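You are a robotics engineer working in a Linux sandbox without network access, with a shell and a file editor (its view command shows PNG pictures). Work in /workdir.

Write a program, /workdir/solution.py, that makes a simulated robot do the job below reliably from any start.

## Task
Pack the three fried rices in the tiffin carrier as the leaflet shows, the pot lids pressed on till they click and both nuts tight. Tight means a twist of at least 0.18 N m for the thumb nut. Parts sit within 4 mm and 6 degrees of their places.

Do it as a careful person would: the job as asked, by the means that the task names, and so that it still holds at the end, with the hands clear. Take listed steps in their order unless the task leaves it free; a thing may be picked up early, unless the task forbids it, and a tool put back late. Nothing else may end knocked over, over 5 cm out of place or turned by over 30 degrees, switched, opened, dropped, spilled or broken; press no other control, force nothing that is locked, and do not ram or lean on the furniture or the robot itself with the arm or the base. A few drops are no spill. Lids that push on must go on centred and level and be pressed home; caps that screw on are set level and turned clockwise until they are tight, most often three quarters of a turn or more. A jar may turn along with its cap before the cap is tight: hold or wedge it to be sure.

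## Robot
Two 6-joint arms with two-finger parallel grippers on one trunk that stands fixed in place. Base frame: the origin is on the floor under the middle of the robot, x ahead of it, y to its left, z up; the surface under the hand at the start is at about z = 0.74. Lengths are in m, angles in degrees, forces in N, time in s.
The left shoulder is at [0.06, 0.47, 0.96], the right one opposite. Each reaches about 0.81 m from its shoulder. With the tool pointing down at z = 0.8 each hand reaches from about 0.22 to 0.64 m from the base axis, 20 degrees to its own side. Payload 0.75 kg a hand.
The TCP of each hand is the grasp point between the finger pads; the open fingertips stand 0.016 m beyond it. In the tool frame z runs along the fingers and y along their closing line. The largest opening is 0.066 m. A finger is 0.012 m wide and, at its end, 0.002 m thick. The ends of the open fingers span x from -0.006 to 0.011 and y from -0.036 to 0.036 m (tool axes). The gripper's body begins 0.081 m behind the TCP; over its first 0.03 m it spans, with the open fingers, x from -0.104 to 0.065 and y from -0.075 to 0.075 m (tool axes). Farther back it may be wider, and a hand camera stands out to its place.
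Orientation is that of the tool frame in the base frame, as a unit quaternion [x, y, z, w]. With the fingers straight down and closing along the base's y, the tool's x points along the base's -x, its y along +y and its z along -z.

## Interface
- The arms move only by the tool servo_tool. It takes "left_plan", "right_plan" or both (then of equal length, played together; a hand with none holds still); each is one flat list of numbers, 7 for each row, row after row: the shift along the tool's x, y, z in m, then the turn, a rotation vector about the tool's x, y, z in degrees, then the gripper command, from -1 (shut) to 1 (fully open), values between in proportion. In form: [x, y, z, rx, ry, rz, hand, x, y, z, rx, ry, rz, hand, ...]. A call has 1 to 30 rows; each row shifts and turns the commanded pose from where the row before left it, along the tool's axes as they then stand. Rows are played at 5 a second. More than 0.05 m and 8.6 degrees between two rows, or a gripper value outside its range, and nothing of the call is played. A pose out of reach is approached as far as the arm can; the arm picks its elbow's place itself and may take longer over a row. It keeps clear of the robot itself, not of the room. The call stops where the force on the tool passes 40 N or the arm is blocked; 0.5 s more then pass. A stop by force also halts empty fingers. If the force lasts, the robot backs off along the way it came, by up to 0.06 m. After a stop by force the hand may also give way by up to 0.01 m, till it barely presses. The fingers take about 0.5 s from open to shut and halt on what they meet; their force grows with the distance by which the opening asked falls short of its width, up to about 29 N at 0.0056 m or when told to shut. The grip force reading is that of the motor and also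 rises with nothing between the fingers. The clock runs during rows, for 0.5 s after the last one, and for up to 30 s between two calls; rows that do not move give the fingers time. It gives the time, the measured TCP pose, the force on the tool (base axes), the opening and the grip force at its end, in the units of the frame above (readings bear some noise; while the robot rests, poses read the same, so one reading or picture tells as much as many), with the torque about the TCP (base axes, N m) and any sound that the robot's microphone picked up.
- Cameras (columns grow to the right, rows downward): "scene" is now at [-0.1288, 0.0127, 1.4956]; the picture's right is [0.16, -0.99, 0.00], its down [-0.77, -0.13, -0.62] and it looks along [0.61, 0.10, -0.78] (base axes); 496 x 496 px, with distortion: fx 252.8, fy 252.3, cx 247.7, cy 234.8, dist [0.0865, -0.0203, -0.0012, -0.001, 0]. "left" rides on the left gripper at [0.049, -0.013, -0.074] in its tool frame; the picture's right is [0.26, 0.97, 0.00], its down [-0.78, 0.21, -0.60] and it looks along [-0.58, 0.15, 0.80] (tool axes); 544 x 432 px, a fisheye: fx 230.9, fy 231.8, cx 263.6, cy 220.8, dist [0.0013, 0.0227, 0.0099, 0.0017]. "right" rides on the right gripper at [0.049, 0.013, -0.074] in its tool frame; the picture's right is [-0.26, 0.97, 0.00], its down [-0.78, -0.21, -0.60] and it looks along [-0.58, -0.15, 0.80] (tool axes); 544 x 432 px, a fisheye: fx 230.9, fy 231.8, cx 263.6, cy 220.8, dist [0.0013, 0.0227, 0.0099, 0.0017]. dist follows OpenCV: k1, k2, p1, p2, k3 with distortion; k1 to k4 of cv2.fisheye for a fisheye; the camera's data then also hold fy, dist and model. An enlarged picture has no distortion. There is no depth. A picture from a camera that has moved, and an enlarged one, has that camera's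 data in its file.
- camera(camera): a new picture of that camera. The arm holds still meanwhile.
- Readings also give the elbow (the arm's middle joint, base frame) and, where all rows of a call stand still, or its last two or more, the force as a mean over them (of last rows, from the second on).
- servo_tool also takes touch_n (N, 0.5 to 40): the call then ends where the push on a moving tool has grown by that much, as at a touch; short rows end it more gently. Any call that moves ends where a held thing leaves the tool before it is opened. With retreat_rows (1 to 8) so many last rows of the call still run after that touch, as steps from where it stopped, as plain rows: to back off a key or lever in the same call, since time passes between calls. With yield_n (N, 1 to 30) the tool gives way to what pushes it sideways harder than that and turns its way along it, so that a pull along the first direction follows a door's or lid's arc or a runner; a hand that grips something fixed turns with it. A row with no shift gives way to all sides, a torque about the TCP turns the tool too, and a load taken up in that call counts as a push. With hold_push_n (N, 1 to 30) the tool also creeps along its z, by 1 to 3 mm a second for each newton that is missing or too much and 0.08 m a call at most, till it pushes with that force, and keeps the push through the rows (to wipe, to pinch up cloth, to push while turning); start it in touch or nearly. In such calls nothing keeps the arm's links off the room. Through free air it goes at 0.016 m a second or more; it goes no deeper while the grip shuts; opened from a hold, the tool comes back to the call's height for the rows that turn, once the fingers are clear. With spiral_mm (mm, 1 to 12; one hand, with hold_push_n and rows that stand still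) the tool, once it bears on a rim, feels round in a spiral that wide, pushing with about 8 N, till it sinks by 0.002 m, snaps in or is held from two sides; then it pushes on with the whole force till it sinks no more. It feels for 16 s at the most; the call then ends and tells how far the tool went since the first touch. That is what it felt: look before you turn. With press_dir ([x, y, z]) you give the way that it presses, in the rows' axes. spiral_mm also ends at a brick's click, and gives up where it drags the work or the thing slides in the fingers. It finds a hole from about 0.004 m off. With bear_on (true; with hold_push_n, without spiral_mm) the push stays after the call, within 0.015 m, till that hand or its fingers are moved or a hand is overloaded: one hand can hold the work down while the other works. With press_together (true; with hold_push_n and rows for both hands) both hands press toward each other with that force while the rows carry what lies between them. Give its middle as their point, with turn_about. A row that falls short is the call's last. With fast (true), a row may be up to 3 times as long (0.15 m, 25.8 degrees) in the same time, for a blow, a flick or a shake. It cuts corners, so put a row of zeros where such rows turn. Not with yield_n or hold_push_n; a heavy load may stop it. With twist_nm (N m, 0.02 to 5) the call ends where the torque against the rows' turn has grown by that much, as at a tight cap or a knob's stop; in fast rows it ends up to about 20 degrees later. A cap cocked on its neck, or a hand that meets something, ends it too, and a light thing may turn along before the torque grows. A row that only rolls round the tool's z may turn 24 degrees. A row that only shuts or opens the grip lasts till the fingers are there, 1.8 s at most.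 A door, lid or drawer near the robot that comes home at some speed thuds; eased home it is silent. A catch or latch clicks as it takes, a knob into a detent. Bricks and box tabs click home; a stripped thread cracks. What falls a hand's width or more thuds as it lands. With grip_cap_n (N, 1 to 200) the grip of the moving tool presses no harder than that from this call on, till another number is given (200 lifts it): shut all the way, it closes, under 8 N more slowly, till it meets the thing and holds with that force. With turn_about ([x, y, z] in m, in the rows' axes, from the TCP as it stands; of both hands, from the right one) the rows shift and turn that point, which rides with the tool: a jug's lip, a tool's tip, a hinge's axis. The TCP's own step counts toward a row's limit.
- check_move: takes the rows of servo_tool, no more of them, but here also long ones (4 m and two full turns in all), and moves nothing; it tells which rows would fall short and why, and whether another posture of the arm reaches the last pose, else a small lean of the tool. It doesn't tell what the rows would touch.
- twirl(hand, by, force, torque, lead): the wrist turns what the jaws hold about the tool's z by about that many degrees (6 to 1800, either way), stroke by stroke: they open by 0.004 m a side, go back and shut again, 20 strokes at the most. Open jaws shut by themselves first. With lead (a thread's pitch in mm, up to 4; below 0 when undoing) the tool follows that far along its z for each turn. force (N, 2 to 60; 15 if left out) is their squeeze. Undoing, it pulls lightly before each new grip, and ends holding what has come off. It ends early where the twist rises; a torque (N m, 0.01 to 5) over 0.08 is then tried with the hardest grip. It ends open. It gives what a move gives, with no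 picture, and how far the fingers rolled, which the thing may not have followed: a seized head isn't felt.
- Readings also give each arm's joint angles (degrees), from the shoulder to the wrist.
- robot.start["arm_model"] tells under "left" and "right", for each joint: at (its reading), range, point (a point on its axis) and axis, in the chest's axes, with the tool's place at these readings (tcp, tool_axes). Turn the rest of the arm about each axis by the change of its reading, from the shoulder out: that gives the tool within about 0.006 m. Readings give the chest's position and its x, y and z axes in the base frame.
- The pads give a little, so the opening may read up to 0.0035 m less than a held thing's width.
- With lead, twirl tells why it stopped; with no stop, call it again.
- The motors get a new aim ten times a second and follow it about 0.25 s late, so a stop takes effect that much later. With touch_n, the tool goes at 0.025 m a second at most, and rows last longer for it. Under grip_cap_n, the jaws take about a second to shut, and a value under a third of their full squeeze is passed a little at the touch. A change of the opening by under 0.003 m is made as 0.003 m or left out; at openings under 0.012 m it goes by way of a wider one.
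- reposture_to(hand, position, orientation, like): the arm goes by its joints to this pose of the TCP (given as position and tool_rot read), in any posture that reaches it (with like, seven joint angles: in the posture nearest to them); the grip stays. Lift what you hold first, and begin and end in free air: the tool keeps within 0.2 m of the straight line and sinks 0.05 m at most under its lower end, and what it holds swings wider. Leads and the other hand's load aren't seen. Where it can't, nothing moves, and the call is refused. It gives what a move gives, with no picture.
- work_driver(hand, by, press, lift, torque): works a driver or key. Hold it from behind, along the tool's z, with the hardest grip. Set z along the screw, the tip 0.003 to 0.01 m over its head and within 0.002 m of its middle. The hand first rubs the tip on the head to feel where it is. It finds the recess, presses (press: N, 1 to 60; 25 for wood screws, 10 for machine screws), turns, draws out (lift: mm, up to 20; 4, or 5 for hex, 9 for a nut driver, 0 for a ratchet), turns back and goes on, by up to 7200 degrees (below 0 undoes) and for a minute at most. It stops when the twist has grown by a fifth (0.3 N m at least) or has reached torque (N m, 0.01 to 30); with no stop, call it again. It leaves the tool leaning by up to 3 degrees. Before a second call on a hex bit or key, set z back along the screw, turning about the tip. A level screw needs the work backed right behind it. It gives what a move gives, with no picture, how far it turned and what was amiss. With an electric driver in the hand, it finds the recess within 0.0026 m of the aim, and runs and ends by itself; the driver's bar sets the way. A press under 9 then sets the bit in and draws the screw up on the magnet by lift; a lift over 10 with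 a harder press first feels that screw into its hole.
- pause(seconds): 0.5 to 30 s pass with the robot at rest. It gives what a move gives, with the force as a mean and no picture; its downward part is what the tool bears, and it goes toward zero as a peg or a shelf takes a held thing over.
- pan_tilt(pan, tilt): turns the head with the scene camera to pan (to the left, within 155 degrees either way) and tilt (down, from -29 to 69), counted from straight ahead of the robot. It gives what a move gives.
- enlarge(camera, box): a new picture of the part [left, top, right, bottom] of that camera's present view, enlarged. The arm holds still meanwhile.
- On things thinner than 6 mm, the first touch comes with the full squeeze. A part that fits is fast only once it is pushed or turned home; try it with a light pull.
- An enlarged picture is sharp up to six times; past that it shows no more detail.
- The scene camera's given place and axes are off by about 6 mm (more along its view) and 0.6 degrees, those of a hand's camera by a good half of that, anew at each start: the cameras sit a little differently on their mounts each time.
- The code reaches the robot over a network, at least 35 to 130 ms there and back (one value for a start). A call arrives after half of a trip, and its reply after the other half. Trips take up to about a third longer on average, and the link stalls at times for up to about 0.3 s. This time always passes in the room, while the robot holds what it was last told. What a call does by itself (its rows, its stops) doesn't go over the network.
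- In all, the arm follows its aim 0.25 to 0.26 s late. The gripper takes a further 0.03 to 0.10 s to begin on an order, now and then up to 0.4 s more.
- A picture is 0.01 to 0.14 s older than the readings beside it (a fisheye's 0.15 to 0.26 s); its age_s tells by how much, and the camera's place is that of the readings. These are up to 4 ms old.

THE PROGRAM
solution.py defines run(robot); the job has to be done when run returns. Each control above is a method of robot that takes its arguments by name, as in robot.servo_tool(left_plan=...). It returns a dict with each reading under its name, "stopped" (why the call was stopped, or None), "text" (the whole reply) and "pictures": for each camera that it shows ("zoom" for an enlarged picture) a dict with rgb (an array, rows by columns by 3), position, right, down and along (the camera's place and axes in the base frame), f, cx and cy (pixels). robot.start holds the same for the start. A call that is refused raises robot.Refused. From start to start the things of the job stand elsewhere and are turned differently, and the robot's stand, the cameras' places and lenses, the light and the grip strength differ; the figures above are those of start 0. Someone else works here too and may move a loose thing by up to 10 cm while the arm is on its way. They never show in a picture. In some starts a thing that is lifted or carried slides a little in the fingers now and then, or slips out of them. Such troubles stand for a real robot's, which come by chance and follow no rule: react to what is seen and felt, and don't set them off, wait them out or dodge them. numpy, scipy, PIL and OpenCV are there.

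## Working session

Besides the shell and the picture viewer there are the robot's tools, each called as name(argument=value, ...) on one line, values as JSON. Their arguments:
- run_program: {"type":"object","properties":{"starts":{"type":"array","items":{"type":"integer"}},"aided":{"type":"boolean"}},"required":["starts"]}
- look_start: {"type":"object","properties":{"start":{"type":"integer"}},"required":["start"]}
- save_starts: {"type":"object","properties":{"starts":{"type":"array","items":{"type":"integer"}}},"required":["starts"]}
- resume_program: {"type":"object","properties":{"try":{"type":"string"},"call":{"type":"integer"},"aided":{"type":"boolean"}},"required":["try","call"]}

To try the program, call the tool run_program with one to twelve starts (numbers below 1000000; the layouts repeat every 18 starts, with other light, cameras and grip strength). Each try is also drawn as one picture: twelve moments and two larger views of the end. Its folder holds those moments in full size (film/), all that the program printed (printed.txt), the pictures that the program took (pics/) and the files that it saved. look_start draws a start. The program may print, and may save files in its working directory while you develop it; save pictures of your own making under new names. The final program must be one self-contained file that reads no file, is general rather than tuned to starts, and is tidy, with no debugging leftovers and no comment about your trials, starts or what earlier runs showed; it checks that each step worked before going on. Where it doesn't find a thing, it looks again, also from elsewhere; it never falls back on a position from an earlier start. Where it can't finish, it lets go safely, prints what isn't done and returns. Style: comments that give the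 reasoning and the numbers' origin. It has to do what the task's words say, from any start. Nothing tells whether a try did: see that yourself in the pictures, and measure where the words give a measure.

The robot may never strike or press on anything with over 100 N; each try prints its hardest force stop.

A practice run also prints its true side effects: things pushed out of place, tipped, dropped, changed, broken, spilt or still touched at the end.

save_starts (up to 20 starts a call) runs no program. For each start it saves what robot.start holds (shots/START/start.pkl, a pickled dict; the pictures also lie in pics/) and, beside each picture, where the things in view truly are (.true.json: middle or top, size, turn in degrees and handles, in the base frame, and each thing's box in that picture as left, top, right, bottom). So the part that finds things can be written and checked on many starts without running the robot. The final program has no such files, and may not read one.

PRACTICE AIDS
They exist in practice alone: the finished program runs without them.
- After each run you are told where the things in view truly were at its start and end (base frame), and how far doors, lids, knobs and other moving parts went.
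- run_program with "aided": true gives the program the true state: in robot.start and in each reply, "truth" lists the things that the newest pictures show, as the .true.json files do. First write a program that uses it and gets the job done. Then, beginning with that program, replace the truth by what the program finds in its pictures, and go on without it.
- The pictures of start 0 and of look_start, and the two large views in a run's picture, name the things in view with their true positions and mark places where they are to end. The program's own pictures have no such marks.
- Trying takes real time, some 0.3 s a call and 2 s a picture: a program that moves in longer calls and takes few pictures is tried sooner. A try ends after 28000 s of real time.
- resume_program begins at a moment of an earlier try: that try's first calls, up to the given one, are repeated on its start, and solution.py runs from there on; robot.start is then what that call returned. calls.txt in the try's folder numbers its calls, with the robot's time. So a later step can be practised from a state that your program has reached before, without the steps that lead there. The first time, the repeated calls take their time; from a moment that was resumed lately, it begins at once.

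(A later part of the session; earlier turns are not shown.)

```bash
cd /workdir && cat src/50_arm.py src/65_survey.py
```

```text
# ---------------------------------------------------------------- the arms
# Lengths and ranges follow robot.start["arm_model"]. The ranges are cut back so that
# neither the elbow nor the wrist comes near its straight position.
UPPER_ARM, FOREARM, HAND = np.array([0.06, 0, 0.3]), 0.3, 0.1997
RANGE = rad([[-170, -95, 31, -160, 18, -165], [170, 62, 168, 160, 118, 165]])
FARTHEST, LOWEST = 0.6025, rad(68.5)    # no aim goes beyond: the wrist's distance from the shoulder, the shoulder's angle
FRICTION = rad([0.13, 1.05, 0.35, 0.07, 0.18, 0.07])    # how far a moving joint trails its aim
STIFFNESS = np.array([43, 265, 227, 78, 37, 10.0])      # N m per rad, as on arms of this type
# How far the true hand may lie from its readings (standard deviations):
PASSING = spread(1.5, 0.35)     # the part that is new once the arm has moved
ERRORS = np.r_[rad([1.5, 1.5, 2, 3, 2, 2.5]),           # joint offsets
               rad([0.2, 0.3, 0.5, 1.0, 1.0, 0.1]),     # sag per N m of gravity
               rad(np.full(12, 0.3)),                   # once a turn, as from an eccentric gear
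               spread((9, 9, 6), 0.4),                  # the shoulder's seat, with the map's own error
               spread(1.5, 0.3),                        # the hand's seat
               PASSING]


class Trouble(Exception):
    """A step went otherwise than planned, so the scene has to be looked at anew."""

    def __init__(self, text, unseen=None, mapped=False):
        super().__init__(text)
        self.unseen = unseen    # the thing that was not where it was thought to be
        self.mapped = mapped    # whether the map shows already how things stand now


class Arm:
    """One arm. q holds its joint readings, T the best estimate of the true tool pose.

    A Kalman filter learns the difference from the hand camera's pictures.
    """

    def __init__(self, robot, name):
        self.robot, self.name = robot, name
        self.shoulder = np.array([0.06, 0.47 if name == "left" else -0.47, 0.96])
        self.errors, self.cov = np.zeros(len(ERRORS)), np.diag(ERRORS ** 2)
        self.friction, self.calibrated = FRICTION.copy(), False
        self.opening = 66.0                 # as asked, in mm
        self.held = None                    # the thing in the hand
        self.grip = self.anchor = None      # its pose in the tool frame: as last seen, and as taken
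        self.snaps = 0                      # how many snaps were heard during this arm's moves
        self.read(robot.start)
        self.aim, self.q_seen = self.fk(self.q), self.q

    def links(self, q):
        """The tool's pose, and a point on each joint's axis with that axis."""
        upper = rot_z(q[0]) @ rot_y(q[1])
        fore = upper @ rot_y(q[2])
        rolled = fore @ rot_z(q[3])
        R = rolled @ rot_y(q[4]) @ rot_z(q[5])
        elbow = self.shoulder + upper @ UPPER_ARM
        wrist = elbow + fore[:, 2] * FOREARM
        return (pose(wrist + R[:, 2] * HAND, R), np.array([self.shoulder, self.shoulder, elbow, wrist, wrist, wrist]),
                np.array([UP, upper[:, 1], upper[:, 1], fore[:, 2], rolled[:, 1], R[:, 2]]))

    def fk(self, q):
        return self.links(q)[0]

    def jacobian(self, q):
        T, points, axes = self.links(q)
        return np.vstack([cross(axes, T[:3, 3] - points).T, axes.T])

    def ik(self, T, reach=np.inf):
        """Joint angles with the elbow up. The wrist is drawn in to within reach of the shoulder."""
        w = T[:3, 3] - T[:3, 2] * HAND - self.shoulder
        upper, d = norm(UPPER_ARM), min(norm(w), reach)
        azimuth, drop = np.arctan2(w[1], w[0]), np.arctan2(np.hypot(w[0], w[1]), w[2])
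        a, b = (np.arccos(min(1, (u * u + d * d - v * v) / (2 * u * d))) for u, v in ((upper, FOREARM), (FOREARM, upper)))
        shoulder = drop - a - np.arctan2(UPPER_ARM[0], UPPER_ARM[2])
        M = (rot_z(azimuth) @ rot_y(drop + b)).T @ T[:3, :3]
        return np.array([azimuth, shoulder, drop + b - shoulder, np.arctan2(M[1, 2], M[0, 2]),
                         np.arctan2(np.hypot(M[0, 2], M[1, 2]), M[2, 2]), np.arctan2(M[2, 1], -M[2, 0])])

    @property
    def seat(self):
        """Where the shoulder truly is in the map. Near full stretch some millimetres count."""
        return self.shoulder + self.errors[24:27]

    def posture(self, T):
        """The joint angles for a true pose, near enough for planning."""
        return self.ik(shifted(T, self.shoulder - self.seat))

    def strain(self, T, slack=0):
        """How awkward a pose is for the arm: 0 is easy, inf is out of range by over slack degrees."""
        q = self.posture(T)
        room = np.minimum(q - RANGE[0], RANGE[1] - q)
        return np.inf if room.min() < -rad(slack) else (np.maximum(1 - room / rad(25), 0) ** 2).sum() + 0.1 * q[5] ** 2

    # ---- from readings to true poses
    def effects(self, q):
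        """How the errors act: on the joints, and as a further twist of the tool."""
        T, points, axes = self.links(q)
        p, R = T[:3, 3], T[:3, :3]
        # Guessed masses (kg) of upper arm, forearm, hand and load; the filter scales them.
        masses = [(0.8, 1, 0.4 * points[1] + 0.6 * points[2]), (0.75, 2, 0.55 * points[2] + 0.45 * points[3]),
                  (0.9, 5, 0.6 * points[3] + 0.4 * p), (0.25 * (self.held is not None and self.held.kind == "tier"), 5, p)]
        gravity = sum(9.8 * m * (np.arange(6) <= last) * cross(at - points, axes)[:, 2] for m, last, at in masses)
        on_joints = np.hstack([np.diag(v) for v in (np.ones(6), gravity, np.sin(q), np.cos(q))])
        at_shoulder = np.eye(6)
        at_shoulder[:3, 3:] = cross(np.eye(3), p - self.shoulder).T
        return on_joints, np.hstack([at_shoulder, np.kron(np.eye(2), R), np.eye(6)])

    def true_pose(self, q):
        on_joints, on_tool = self.effects(q)
        return twisted(self.fk(q + on_joints @ self.errors[:24]), on_tool @ self.errors[24:])

    def reading_for(self, T):
        q = self.ik(T @ inv(self.T) @ self.fk(self.q), FARTHEST)
        for _ in range(3):
            q = self.ik(self.fk(q) @ inv(self.true_pose(q)) @ T, FARTHEST)
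        return q

    def doubt(self):
        """Covariance of the tool's pose now. Call it once before each learn()."""
        keep = np.ones(len(ERRORS))
        keep[-6:] = 0.95 * np.exp(-norm(self.q - self.q_seen) / rad(60))
        self.errors = self.errors * keep
        self.cov = self.cov * np.outer(keep, keep) + np.diag((1 - keep ** 2) * ERRORS ** 2)
        self.q_seen = self.q
        self.place(self.q)
        on_joints, on_tool = self.effects(self.q)
        self.H = np.hstack([self.jacobian(self.q + on_joints @ self.errors[:24]) @ on_joints, on_tool])
        return self.H @ self.cov @ self.H.T

    def learn(self, T, cov):
        """Take in a fit that began from doubt() and ended at pose T with covariance cov."""
        before = self.H @ self.cov @ self.H.T
        gain = self.cov @ self.H.T @ np.linalg.inv(before)
        for _ in range(2):
            self.errors = self.errors + gain @ twist_to(self.true_pose(self.q), T)
        self.cov = self.cov - gain @ (before - cov) @ gain.T
        self.place(self.q)

    def forget(self, share):
        """Drop a share of what was learnt, in case a wrong fit has crept in."""
        self.errors = (1 - share) * self.errors
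        self.cov = (1 - share) * self.cov + share * np.diag(ERRORS ** 2)
        self.place(self.q)

    def place(self, q):
        self.q, self.T = q, self.true_pose(q)
        if self.held:
            self.held.T = self.T @ self.grip

    def read(self, reply):
        self.reply, self.width = reply, reply[self.name + "_width"] / MM
        self.snaps += any(sound in str(reply.get("heard")) for sound in ("snap", "click"))
        self.place(self.ik(pose(reply[self.name + "_position"], Rotation.from_quat(reply[self.name + "_tool_rot"]).as_matrix())))

    # ---- moving
    def send(self, aims):
        """Play a list of joint aims. Returns why the robot stopped early, or None."""
        rows, ends = [], []
        for q in aims:
            q = self.ik(self.fk(np.r_[q[0], min(q[1], LOWEST), q[2:]]), FARTHEST + MM)
            for T in blend(ends[-1] if ends else self.aim, self.fk(q), 0.049, rad(8.4)):
                step = inv(ends[-1] if ends else self.aim) @ T
                rows.append([*step[:3, 3], *deg(rotvec(step[:3, :3])), self.opening / 33 - 1])
                ends.append(T)
        for k in range(0, len(rows), 30):
            self.read(self.robot.servo_tool(**{self.name + "_plan": np.ravel(rows[k:k + 30]).tolist()}))
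            self.aim = ends[k:k + 30][-1]
            if self.reply["stopped"] or "out of reach" in self.reply["text"]:
                self.aim = self.fk(self.q)
                return self.reply["stopped"] or "out of reach"
        return None

    def follow(self, path, **options):
        """Take the true tool along a list of poses."""
        return self.drive([self.reading_for(T) for T in path], **options)

    def drive(self, readings, free=True, force=(0, 0, 0)):
        """Take the joints through a list of readings, pushing with force (N) on the way.

        Each joint's aim runs ahead by what its friction eats, and returns to the
        middle at the end. After a move through free air the remaining miss corrects
        both that lead and the remembered aim.
        """
        qs = np.array([self.q, *readings])
        way, aims = np.zeros(6), []
        for before, q in zip(qs, qs[1:]):
            way = np.where(np.abs(q - before) > rad(0.02), np.sign(q - before), way)
            lead = way * self.friction + self.jacobian(q)[:3].T @ force / STIFFNESS
            aims += [q + lead] if aims else [before + lead, q + lead]
        stopped = self.send(aims + aims[-1:] + [qs[-1]])
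        if stopped and free:
            raise Trouble(f"the {self.name} arm: {stopped}")
        if free:
            miss = self.q - qs[-1]
            chance = np.clip(miss, -rad(0.35), rad(0.35))       # so much may be mere stick and slip
            self.aim = self.fk(self.q - 0.65 * chance)
            self.friction = np.clip(self.friction - 0.4 * way * chance * FRICTION / FRICTION.max(), 0.6 * FRICTION, 1.4 * FRICTION)
        return stopped

    def line(self, T, step=0.012, **options):
        return self.follow(blend(self.T, T, step), **options)

    def miss(self, T, points=(TIPS,), height=0.3):
        """The largest miss of some points (tool frame); that in height counts less."""
        return norm((apply(self.T, points) - apply(T, points)) * [1, 1, height], axis=1).max()

    def settle(self, T, tolerance=0.9 * MM, points=(TIPS,), step=0.012, height=0.3):
        """Go straight to T and correct by the readings till it is met."""
        for _ in range(4):
            if self.miss(T, points, height) < tolerance:
                break
            self.line(T, step)
            tolerance *= 1.15

    def nudge(self, shift, free=True):
        """Shift what an upright hand holds by some millimetres, more finely than line can.

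        Near the shoulder's level the shoulder joint moves it straight up and down, and two wrist
        joints with little friction move it sideways. The other joints stay stuck as they are."""
        goal = self.held.p + shift
        for _ in range(3 if free else 1):
            rest, q = goal - self.held.p, self.q.copy()
            T, points, axes = self.links(q)
            ways = cross(axes, apply(T, self.grip[:3, 3]) - points)
            if abs(rest[2]) > 1.2 * MM:
                q[[1, 3, 4]] += np.linalg.solve(ways[[1, 3, 4]].T, rest)
            elif norm(rest[:2]) > 0.2 * MM:
                q[[3, 4]] += np.linalg.solve(ways[[3, 4], :2].T, rest[:2])
            else:
                break
            self.drive(np.linspace(self.q, q, 4)[1:], free)

    def roll(self, angle, opening, step=22.5, **options):
        """Set the fingers, then turn the last joint alone, so that the hand stays where it is.
        A positive angle (degrees) is clockwise from above. Returns why it stopped early, or None."""
        n, hand, self.opening = int(np.ceil(abs(angle) / step)), [opening / 33 - 1], opening
        rows = ([0] * 6 + hand) * 2 + ([0] * 5 + [angle / n] + hand) * n
        self.read(self.robot.servo_tool(**{self.name + "_plan": rows}, **options))
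        self.aim = self.fk(self.q) if self.reply["stopped"] else self.aim @ pose(R=rot_z(rad(angle)))
        return self.reply["stopped"]

    @property
    def twist(self):
        """The torque (N m) with which the work resists a clockwise turn."""
        return self.reply[self.name + "_wrist_torque"][2]

    def set_fingers(self, opening):
        """Open or shut (mm) where the hand is."""
        self.opening = opening
        self.send([self.ik(self.aim)] * 2)
# ---------------------------------------------------------------- the map
TIERS = {"red": 4, "yellow": 50, "green": 96}      # from the bottom up, as in the leaflet, with their heights in mm
# The big things come first, since they hide the small ones.
PARTS = ([("frame", None)] + [("tier", c) for c in TIERS] + [("lid", None), ("handle", None)] + [("stick", None)] * 2
         + [("paddle", None)] + [("pot", c) for c in TIERS] + [("cap", None)] * 3 + [("nut", None)] * 2)
RACK = {"stick": [(135, -255), (135, -305)], "paddle": [(133, -355)]}      # its holes, in the board's axes


class Survey(Cell):
    def __init__(self, robot):
        super().__init__(robot)
        self.missing = [Thing(kind, pose(), colour=colour) for kind, colour in PARTS]
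        self.lost = set()       # the things that have been found once and were gone later
        self.fresh = False      # whether the map was surveyed during the present step
        self.bound = None       # a thing on its way into the carrier, its seat, and how high over it it may hang

    @property
    def frame(self):
        return self.carrier[0]

    def panorama(self):
        """The head camera's view of all that the arms can reach, blended from enlarged pictures."""
        head, f = self.head, 1250.0     # about their own focal length: a pixel is 0.8 mm on the board
        corners = np.array([[x, y, z] for x, z in ((0.19, 0.74), (0.74, 0.74), (0.68, 0.94)) for y in (-0.43, 0.69)])
        uv, local = head.project(corners).clip(2, head.width - 3), apply(inv(head.T), corners)
        origin, end = (extreme(local[:, :2] / local[:, 2:], 0) * f for extreme in (np.min, np.max))
        total = np.zeros((*(end - origin).astype(int)[::-1], 4), np.float32)
        for u, v in product(*(np.linspace(a, b, 2 + int((b - a) / 88)).astype(int).tolist() for a, b in zip(uv.min(0), uv.max(0) - 100))):
            tile = View(self.robot.enlarge(camera="scene", box=[u, v, u + 100, v + 100])["pictures"]["zoom"])
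            # Each has its own exposure, so they fade into each other.
            weight = np.outer(*(np.bartlett(n + 2)[1:-1] for n in (tile.height, tile.width)))[..., None]
            layers = np.dstack([tile.rgb * weight, weight]).astype(np.float32)
            total += cv2.warpAffine(layers, np.c_[np.diag(f / tile.f), -origin - tile.centre * f / tile.f], total.shape[1::-1])
        cx, cy = PIXEL_ORIGIN - origin
        axes = dict(zip(("right", "down", "along", "position"), head.T[:3].T))
        return View(dict(rgb=cv2.convertScaleAbs(total[..., :3] / np.maximum(total[..., 3:], 1e-9)), f=f, cx=cx, cy=cy, **axes))

    def survey(self, unseen=None):
        """Bring the map up to date from the head camera. What that does not show, the hands look for."""
        for arm in self.arms:
            self.park(arm)
        first = self.board is None
        if first:
            self.robot.pan_tilt(pan=0, tilt=50)
            self.head = View(self.robot.camera(camera="scene")["pictures"]["scene"])
        view = self.panorama()
        if first:
            board = find_board(view)
            if board is None:
                raise Trouble("the board is not seen")
            self.set_board(board)
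            self.things.append(board)
        finder = Finder(view, self.board.T)
        self.check_map(finder, unseen)
        self.seek(finder)
        if not self.carrier:
            raise Trouble("the frame is not seen")
        if first:
            freedoms = [Freedom([t], t.p, spread((1, 1, 0), (0, 0, 1))) for t in self.things]
            Fit([view], self.things, freedoms + [Freedom([view], view.T[:3, 3], spread(3, 0.2))]).refine()
            self.head.T = view.T
            self.set_board(self.board)
        for arm in self.arms:
            self.calibrate(arm)
        self.seek_by_hand()
        self.fresh = True

    def others(self, thing):
        return [t for t in self.things + self.walls[:1] if t is not thing]

    def lose(self, thing):
        self.things.remove(thing)
        self.lost.add(thing)
        self.missing.append(thing)
        self.missing.sort(key=lambda t: PARTS.index((t.kind, t.colour)))

    def check_map(self, finder, unseen):
        """Things that are gone from their places count as missing. Those that the head
        cannot see are left in the map, unless a hand has looked for them in vain."""
        if self.carrier:
            fit = Fit([finder.view], self.carrier, [Freedom(self.carrier, self.frame.p, spread((10, 10, 0), (0, 0, 7)))], self.things)
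            if fit.search(3000).refine().score < SURE:
                fit.move_to(0 * fit.x)      # a full carrier shows few of its edges; the hands will check its place
                if len(self.carrier) == 1:
                    self.lose(self.carrier.pop())
        for thing in [t for t in self.loose() if t in self.standing()]:
            before, others = thing.T, self.others(thing)
            thing.failures += [thing.middle] * (thing is unseen)
            if thing is unseen or finder.shown(thing, others) > 0.6 and finder.settle(thing, others, 2, 2) < 0.85 * SURE:
                self.lose(thing)
            thing.T = before

    def rests_in_holes(self, thing):
        """Where a thing can be apart from the board: in the rack, or at or over its seat."""
        near = np.array(list(product(np.arange(-6, 7, 3), repeat=2))) * MM
        for hole in RACK.get(thing.kind, ()):
            yield np.eye(3), 0, np.array([hole]) * MM
        if self.bound and self.bound[0] is thing:
            seat = inv(self.board.T) @ self.frame.T @ self.bound[1]
            tilts = [rot(rad(7) * heading(a)) for a in rad([0, 90, 180, 270])]
            for R, rise in product([np.eye(3)] + tilts, np.arange(0, self.bound[2], 4 * MM)):
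                yield R @ seat[:3, :3], seat[2, 3] + rise, seat[:2, 3] + near
            if thing.kind in SMALL:     # it may have dropped on what is packed already
                top = self.carrier[-1 if thing.kind == "pot" else -2]
                places = apply(inv(self.board.T), top.p)[:2] + np.array(list(product(np.arange(-50, 51, 3), repeat=2))) * MM
                yield np.eye(3), top.p[2] - BOARD_TOP + (26 if top.kind == "tier" else 10) * MM, places

    def seek(self, finder, camera=None):
        """Look for the missing things. With the view of a hand's camera, a small thing's
        likeliest place is enlarged, since the wide picture does not show how it lies."""
        for thing in list(self.missing):
            others = self.others(thing)
            groups = [list(self.rests_in_holes(thing))]
            # Any straight edge is somewhat like a lying stick, so cutlery that shows in a hole is taken to be there.
            if thing.kind not in CUTLERY or finder.best(thing, others, groups) < SURE:
                groups += [list(finder.rests(thing, others, leaning)) for leaning in {False, thing in self.lost}]
            sure = finder.best(thing, others, groups)
            zoom = camera and thing.kind in SMALL and sure > SURE / 2 and self.close_up(camera, finder.view, thing.middle, 0.04)
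            if zoom:
                sure = Finder(zoom, self.board.T, finder.view).best(thing, others, groups)
            if sure > SURE:
                self.missing.remove(thing)
                self.things.append(thing)
                self.carrier += [thing] * (thing.kind == "frame")

    def calibrate(self, arm):
        """Two looks at the board from well above all that stands on it teach an arm where it truly is."""
        side, middle = np.sign(arm.shoulder[1]), self.board.p
        views = [([middle[0] - 0.03, middle[1] + side * 0.3, 0.985], 20, 0), ([middle[0] - 0.05, side * 0.17, 0.985], 45, 20)]
        for point, azimuth, lean in views if not arm.calibrated else ():
            self.travel(arm, tool_at(np.array(point), -side * rad(azimuth), rad(lean)))
            if self.look(arm).score < SURE:
                arm.forget(1)
                raise Trouble(f"the {arm.name} hand's camera does not show the board as expected")
        arm.calibrated = True

    def seek_by_hand(self):
        """Look from close by at the places that the head cannot see, and then at the others."""
        spots = apply(self.board.T, [[x, y, 0.008] for x, y in product(*(np.arange(-h, h, 0.015) for h in BOARD_HALF + 0.04))])
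        spots = spots[in_sight(np.array([*self.board.p[:2], 20]), spots, self.things + self.walls)]
        worth = np.where(in_sight(self.head.T[:3, 3], spots, self.things), 0.02, 1)
        for _ in range(8 if self.missing else 0):
            options, room = [], self.room()
            for arm, x, y, z, azimuth in product(self.arms, np.arange(0.3, 0.7, 0.07), np.arange(-0.55, 0.66, 0.08),
                                                 (0.87, 0.97), rad(np.arange(-120, 121, 40))):
                T = tool_at(np.array([x, y, z]), azimuth)
                if arm.strain(T) < 1.5 and min(room.gap(fingers(66), T), room.arm_gap(arm, T)) > 0.8 * CLEAR:
                    camera = T @ arm.mount
                    local = apply(inv(camera), spots)
                    seen = (norm(local, axis=1) < 0.33) & (unit(local)[:, 2] > 0.65)
                    seen[seen] = in_sight(camera[:3, 3], spots[seen], self.things + [Thing("hand", T, fingers(66))])
                    options.append((worth[seen].sum(), arm, T, seen))
            _, arm, T, seen = max(options, key=lambda o: o[0])
            worth[seen] *= 0.2
            self.travel(arm, T, 66)
            view = self.look(arm).views[0]
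            view.screens = [Thing("hand", arm.T, fingers(66))]
            self.seek(Finder(view, self.board.T), arm.name)
            if not self.missing:
                return
```

```bash
cd /workdir && cat dev/mk.sh; echo ------; cat dev/c1.py; echo ------; cat dev/c2.py; echo ------; cat dev/n7.py; echo ------; cat dev/t5.py; echo -----; cat dev/n6.py; nproc
```

```text
#!/bin/bash
cd /workdir
cat src/*.py "$@" > solution.py
------
src=open('/workdir/dev/t10.py').read();exec(src[:src.index("if __name__=='__main__':\n    c=world_from")])
np.set_printoptions(precision=0,suppress=True,linewidth=170)
L={l[-1]:l for l in pickle.load(open('/workdir/runs/019_start185/log.pkl','rb')) if l[0]=='look'}
c=world_from('019_185',130);l=L[130];arm=c.arms[1];arm.errors=l[5];arm.mount=l[6];arm.place(l[2]);arm.width=65.8;arm.opening=66
T=[T for k,col,T,*_ in L[131][8] if k=='nut' and T[2,3]<.8][0];nut=Thing('nut',T);nut.level=False;c.things.append(nut)
print(deg(arm.q),arm.T[:3,3]*1e3,nut.p*1e3)
def take(arm,thing,grasp,side):
    hold, over = HOLDS[thing.kind], hover(thing, thing.T, grasp)
    goal=shifted(thing.T @ grasp, side * over);print('grasp',grasp[:3,3]*1e3,deg(arm.ik(thing.T@grasp)),'over',over)
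    path=c.route(arm,goal,36);gap=c.gaps(arm,36)
    for i,P in enumerate(path): print(i,P[:3,3]*1e3,deg(arm.posture(P)),deg(arm.reading_for(P)),f'{gap(P)*1e3:.1f}')
    sys.exit()
c.take=take;c.turn_up(nut)
------
src=open('/workdir/dev/t10.py').read();exec(src[:src.index("if __name__=='__main__':\n    c=world_from")])
np.set_printoptions(precision=1,suppress=True,linewidth=170)
L={l[-1]:l for l in pickle.load(open('/workdir/runs/019_start185/log.pkl','rb')) if l[0]=='look'}
c=world_from('019_185',122);l=L[123];arm=c.arms[1];arm.errors=l[5];arm.mount=l[6]
nut=[t for t in c.things if t.kind=='nut' and t.p[2]<.8][0]
T3=[T for k,col,T,*_ in L[123][8] if k=='nut' and T[2,3]<.8][0]@pose(UP * 19.5 * MM, rot_x(np.pi))
print('122',nut.middle*1e3,nut.T[:3,2]*100,'123',apply(T3,nut.shape.middle)*1e3,T3[:3,2]*100,'board',c.board.p*1e3,'seat',arm.seat*1e3, nut.cloud[:,2].min())
opening, floor = HOLDS["nut"].opening, [c.board, c.walls[0]]
near, low, options = c.room(nut, *floor), Room(floor), []
for turn, lean, skew, depth in product(rad(range(0, 360, 10)), rad(range(-180, 180, 8)), rad(range(-24, 25, 12)), (4, 1)):
    grasp = tool_at(UP * 9.75 * MM, turn, lean, skew) @ at(0, 0, depth);T = nut.T @ grasp
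    if T[2,2]>-.3 or arm.strain(T,5)==np.inf: continue
    way = [nut.T @ grasp @ at(0, 0, -back) for back in (0, 18, 36)]
    graze=-low.gap(fingers(opening), way[0]) / MM
    if graze>6: continue
    la=min(low.arm_gap(arm,P) for P in way);g=min(min(near.gap(fingers(opening), P), near.arm_gap(arm, P)) for P in way)
    if la>-.004 and g>-.004: options.append((abs(lean) + 3 * T[2, 1] ** 2 + 15 * skew ** 2 + 1 / depth,deg(turn),deg(lean),deg(skew),depth,graze,la*1e3,g*1e3,T[2,2]*100,T[2,1]*100,*deg(arm.posture(T)),max(arm.strain(P,5) for P in way)))
print('cost turn lean skew depth graze low near tz ty q... strain',len(options))
for o in sorted(options)[:60]: print(np.array(o))
------
"""flip test on stored hovers"""
exec(open('/workdir/dev/env.py').read());np.set_printoptions(precision=2,suppress=True,linewidth=170)
import re
from types import SimpleNamespace as NS
def test(nut,view,hand,others):
    given, floor, scores = nut.T, nut.cloud[:, 2].min(), []
    for nut.T in (given, given @ pose(UP * 19.5 * MM, rot_x(np.pi))):
        fit = Fit([view], [nut], [Freedom([nut], nut.middle, spread(2, 4))], [hand]+others).search(800).refine()
        scores.append((fit.score+fit.near,fit.seen[nut]))
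    nut.T=given;return scores
for d in sorted(glob.glob('/workdir/runs/01[79]_*')):
    L={l[-1]:l for l in pickle.load(open(d+'/log.pkl','rb')) if l[0]=='look'};lines=open(d+'/log.txt').read().split('\n');want=False
    Z=[(f,json.load(open(f))) for f in sorted(glob.glob(d+'/pics/*_zoom.json'))]
    for s in lines:
        if 'GRAB' in s: want=' nut ' in s
        m=re.search(r'\] L(\d+) ',s)
        if m and want and int(m[1]) in L:
            want=False;l=L[int(m[1])];arm=NS(shoulder=np.array([.06,.47 if l[1]=='left' else -.47,.96]));Tr=Arm.links(arm,l[2])[0]
            f,j=min(Z,key=lambda z:norm(z[1]['position']-apply(Tr,[.049,-.013 if l[1]=='left' else .013,-.074])))
            if norm(j['position']-apply(Tr,[.049,-.013 if l[1]=='left' else .013,-.074]))>.004: continue
            view=View(load_pic(f[:-5]+'.png'),l[3]@l[6]);th=[Thing(k,T,colour=c) for k,c,T,*_ in l[8]]
            nut=min([t for t in th if t.kind=='nut'],key=lambda t:norm(t.p-l[3][:3,3]));hand=Thing('hand',l[3],fingers(round(l[7])))
            a=test(nut,view,hand,[]);b=test(nut,view,hand,[t for t in th if t is not nut])
            print(d[-8:],m[1],f't{deg(tilt_of(nut.T)):.0f}',s[s.index('| nut')+6:][:9],f'{a[0][0]:.2f} {a[1][0]:.2f} d{a[1][0]-a[0][0]:.2f} | {b[0][0]:.2f} {b[1][0]:.2f} d{b[1][0]-b[0][0]:.2f} n{b[0][1]}/{a[0][1]}',flush=True)
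------
exec(open('/workdir/dev/fake.py').read())
np.set_printoptions(precision=0,suppress=True,linewidth=170)
from collections import defaultdict
class F1:
    views=[0];support=defaultdict(lambda:1);seen={};share=staticmethod(lambda *a:1)
Cell.look=lambda s,*a,**k:F1
Cell.close_up=lambda *a:None
Cell.find_mount=staticmethod(lambda arm,v:setattr(arm,'mount',inv(arm.fk(arm.q))@v.T))
_grab=Handling.grab;V='-v' in sys.argv
def grab(s,arm,t,g,*a):
    arm.want=HOLDS[t.kind].width;OUTP.append(f"{t.kind[:3]}{arm.name[0].upper()}{deg(tilt_of(-g)):.0f}");_grab(s,arm,t,g,*a)
Handling.grab=grab
_read=Arm.read
def read(s,r):
    _read(s,r);s.snaps+=1
    if s.opening==0: s.width=getattr(s,'want',0)
Arm.read=read
Job.check_side=staticmethod(lambda *a:0)
Job.gauge=lambda s,arm,h,seat:(arm.held.p-(s.frame.T@seat)[:3,3])/MM
Job.check_seated=lambda s,arm,t,seat,**k:setattr(t,'T',s.frame.T@seat)
Job.screw_down=lambda s,arm,t,seat:(arm.line(s.over_rod(seat)),arm.line(raised(arm.T,.035)))
def _sv(s):
    for t in s.missing:
        if t.kind=='nut': t.T=pose([*t.p[:2],.749]);t.level=True
        s.things.append(t)
    s.missing=[]
Job.survey=_sv
_drag=Job.drag
def drag(s,g): OUTP.append(f"S{g[:2,3]*1e3}");_drag(s,g)
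Job.drag=drag
_watch=Job.watch
def watch(s,*a):
    r=_watch(s,*a)
    if r is None: OUTP.append('!nowatch')
    return r
Job.watch=watch
for st in [int(a) for a in sys.argv[1:] if a!='-v']:
    r=Fake(st);t0=time.time();c=Job(r);OUTP=[]
    for a in c.arms:c.park(a)
    truth_world(c,r.start['truth'])
    steps=[(c.bring_frame_near,)]
    for k,col in enumerate(('red','yellow','green')): steps+=[(c.pack_tier,col),(c.pack_pot,col),(c.pack_cap,)]
    steps+=[(c.pack_lid,),(c.pack_handle,)]+[(c.pack_nut,1),(c.pack_nut,-1)][:len(c.loose('nut'))]+[(c.stow,'stick',30),(c.stow,'stick',8),(c.stow,'paddle',-26)]
    for f,*a in steps:
        c.bound=None;c.used=()
        try:f(*a)
        except (Trouble,IndexError) as e:
            OUTP.append(f"!!{f.__name__}:{e}!!")
            if V: import traceback;traceback.print_exc()
            for arm in c.arms:
                if arm.held: arm.held.T=pose([2,2,2]);c.carrier.append(arm.held);arm.held=None
                arm.line(raised(arm.T,.05))
    print(st,f'{time.time()-t0:.0f}s t{r.t:.0f}',*OUTP,flush=True)
-----
import glob,re,numpy as np,sys
np.set_printoptions(precision=2,suppress=True,linewidth=200)
R={'left':[],'right':[]};F={'left':[],'right':[]}
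for f in sorted(glob.glob('runs/01[89]*/log.txt')):
    side=None
    for l in open(f):
        if 'START_NUT' in l: side=l.split()[2];G=[]
        elif side and 'gauge' in l:
            v=np.array(l[l.index('[',5)+1:l.index(']',12)].split(),float);G.append(np.r_[v,float(l.split('t')[-1])])
        elif side and ('LET_GO' in l or 'PRINT' in l):
            G=np.array(G);ok='LET_GO' in l
            pecks=[i for i in range(1,len(G)) if G[i,2]<14.9 and G[i-1,2]>15]
            print(f[5:-8],side,ok,len(G),'pecks',len(pecks),*(G[-3:] if ok else []))
            if ok: R[side].append(G[-2:,:2]);F[side]+=[G[i] for i in pecks if i<len(G)-2]
            else: F[side]+=[G[i] for i in pecks]
            side=None
for s in R: a=np.array(R[s]);print(s,'in',a.mean(0),a.std(0),'fail',np.mean(F[s],0),np.std(F[s],0),len(F[s]))
2
```

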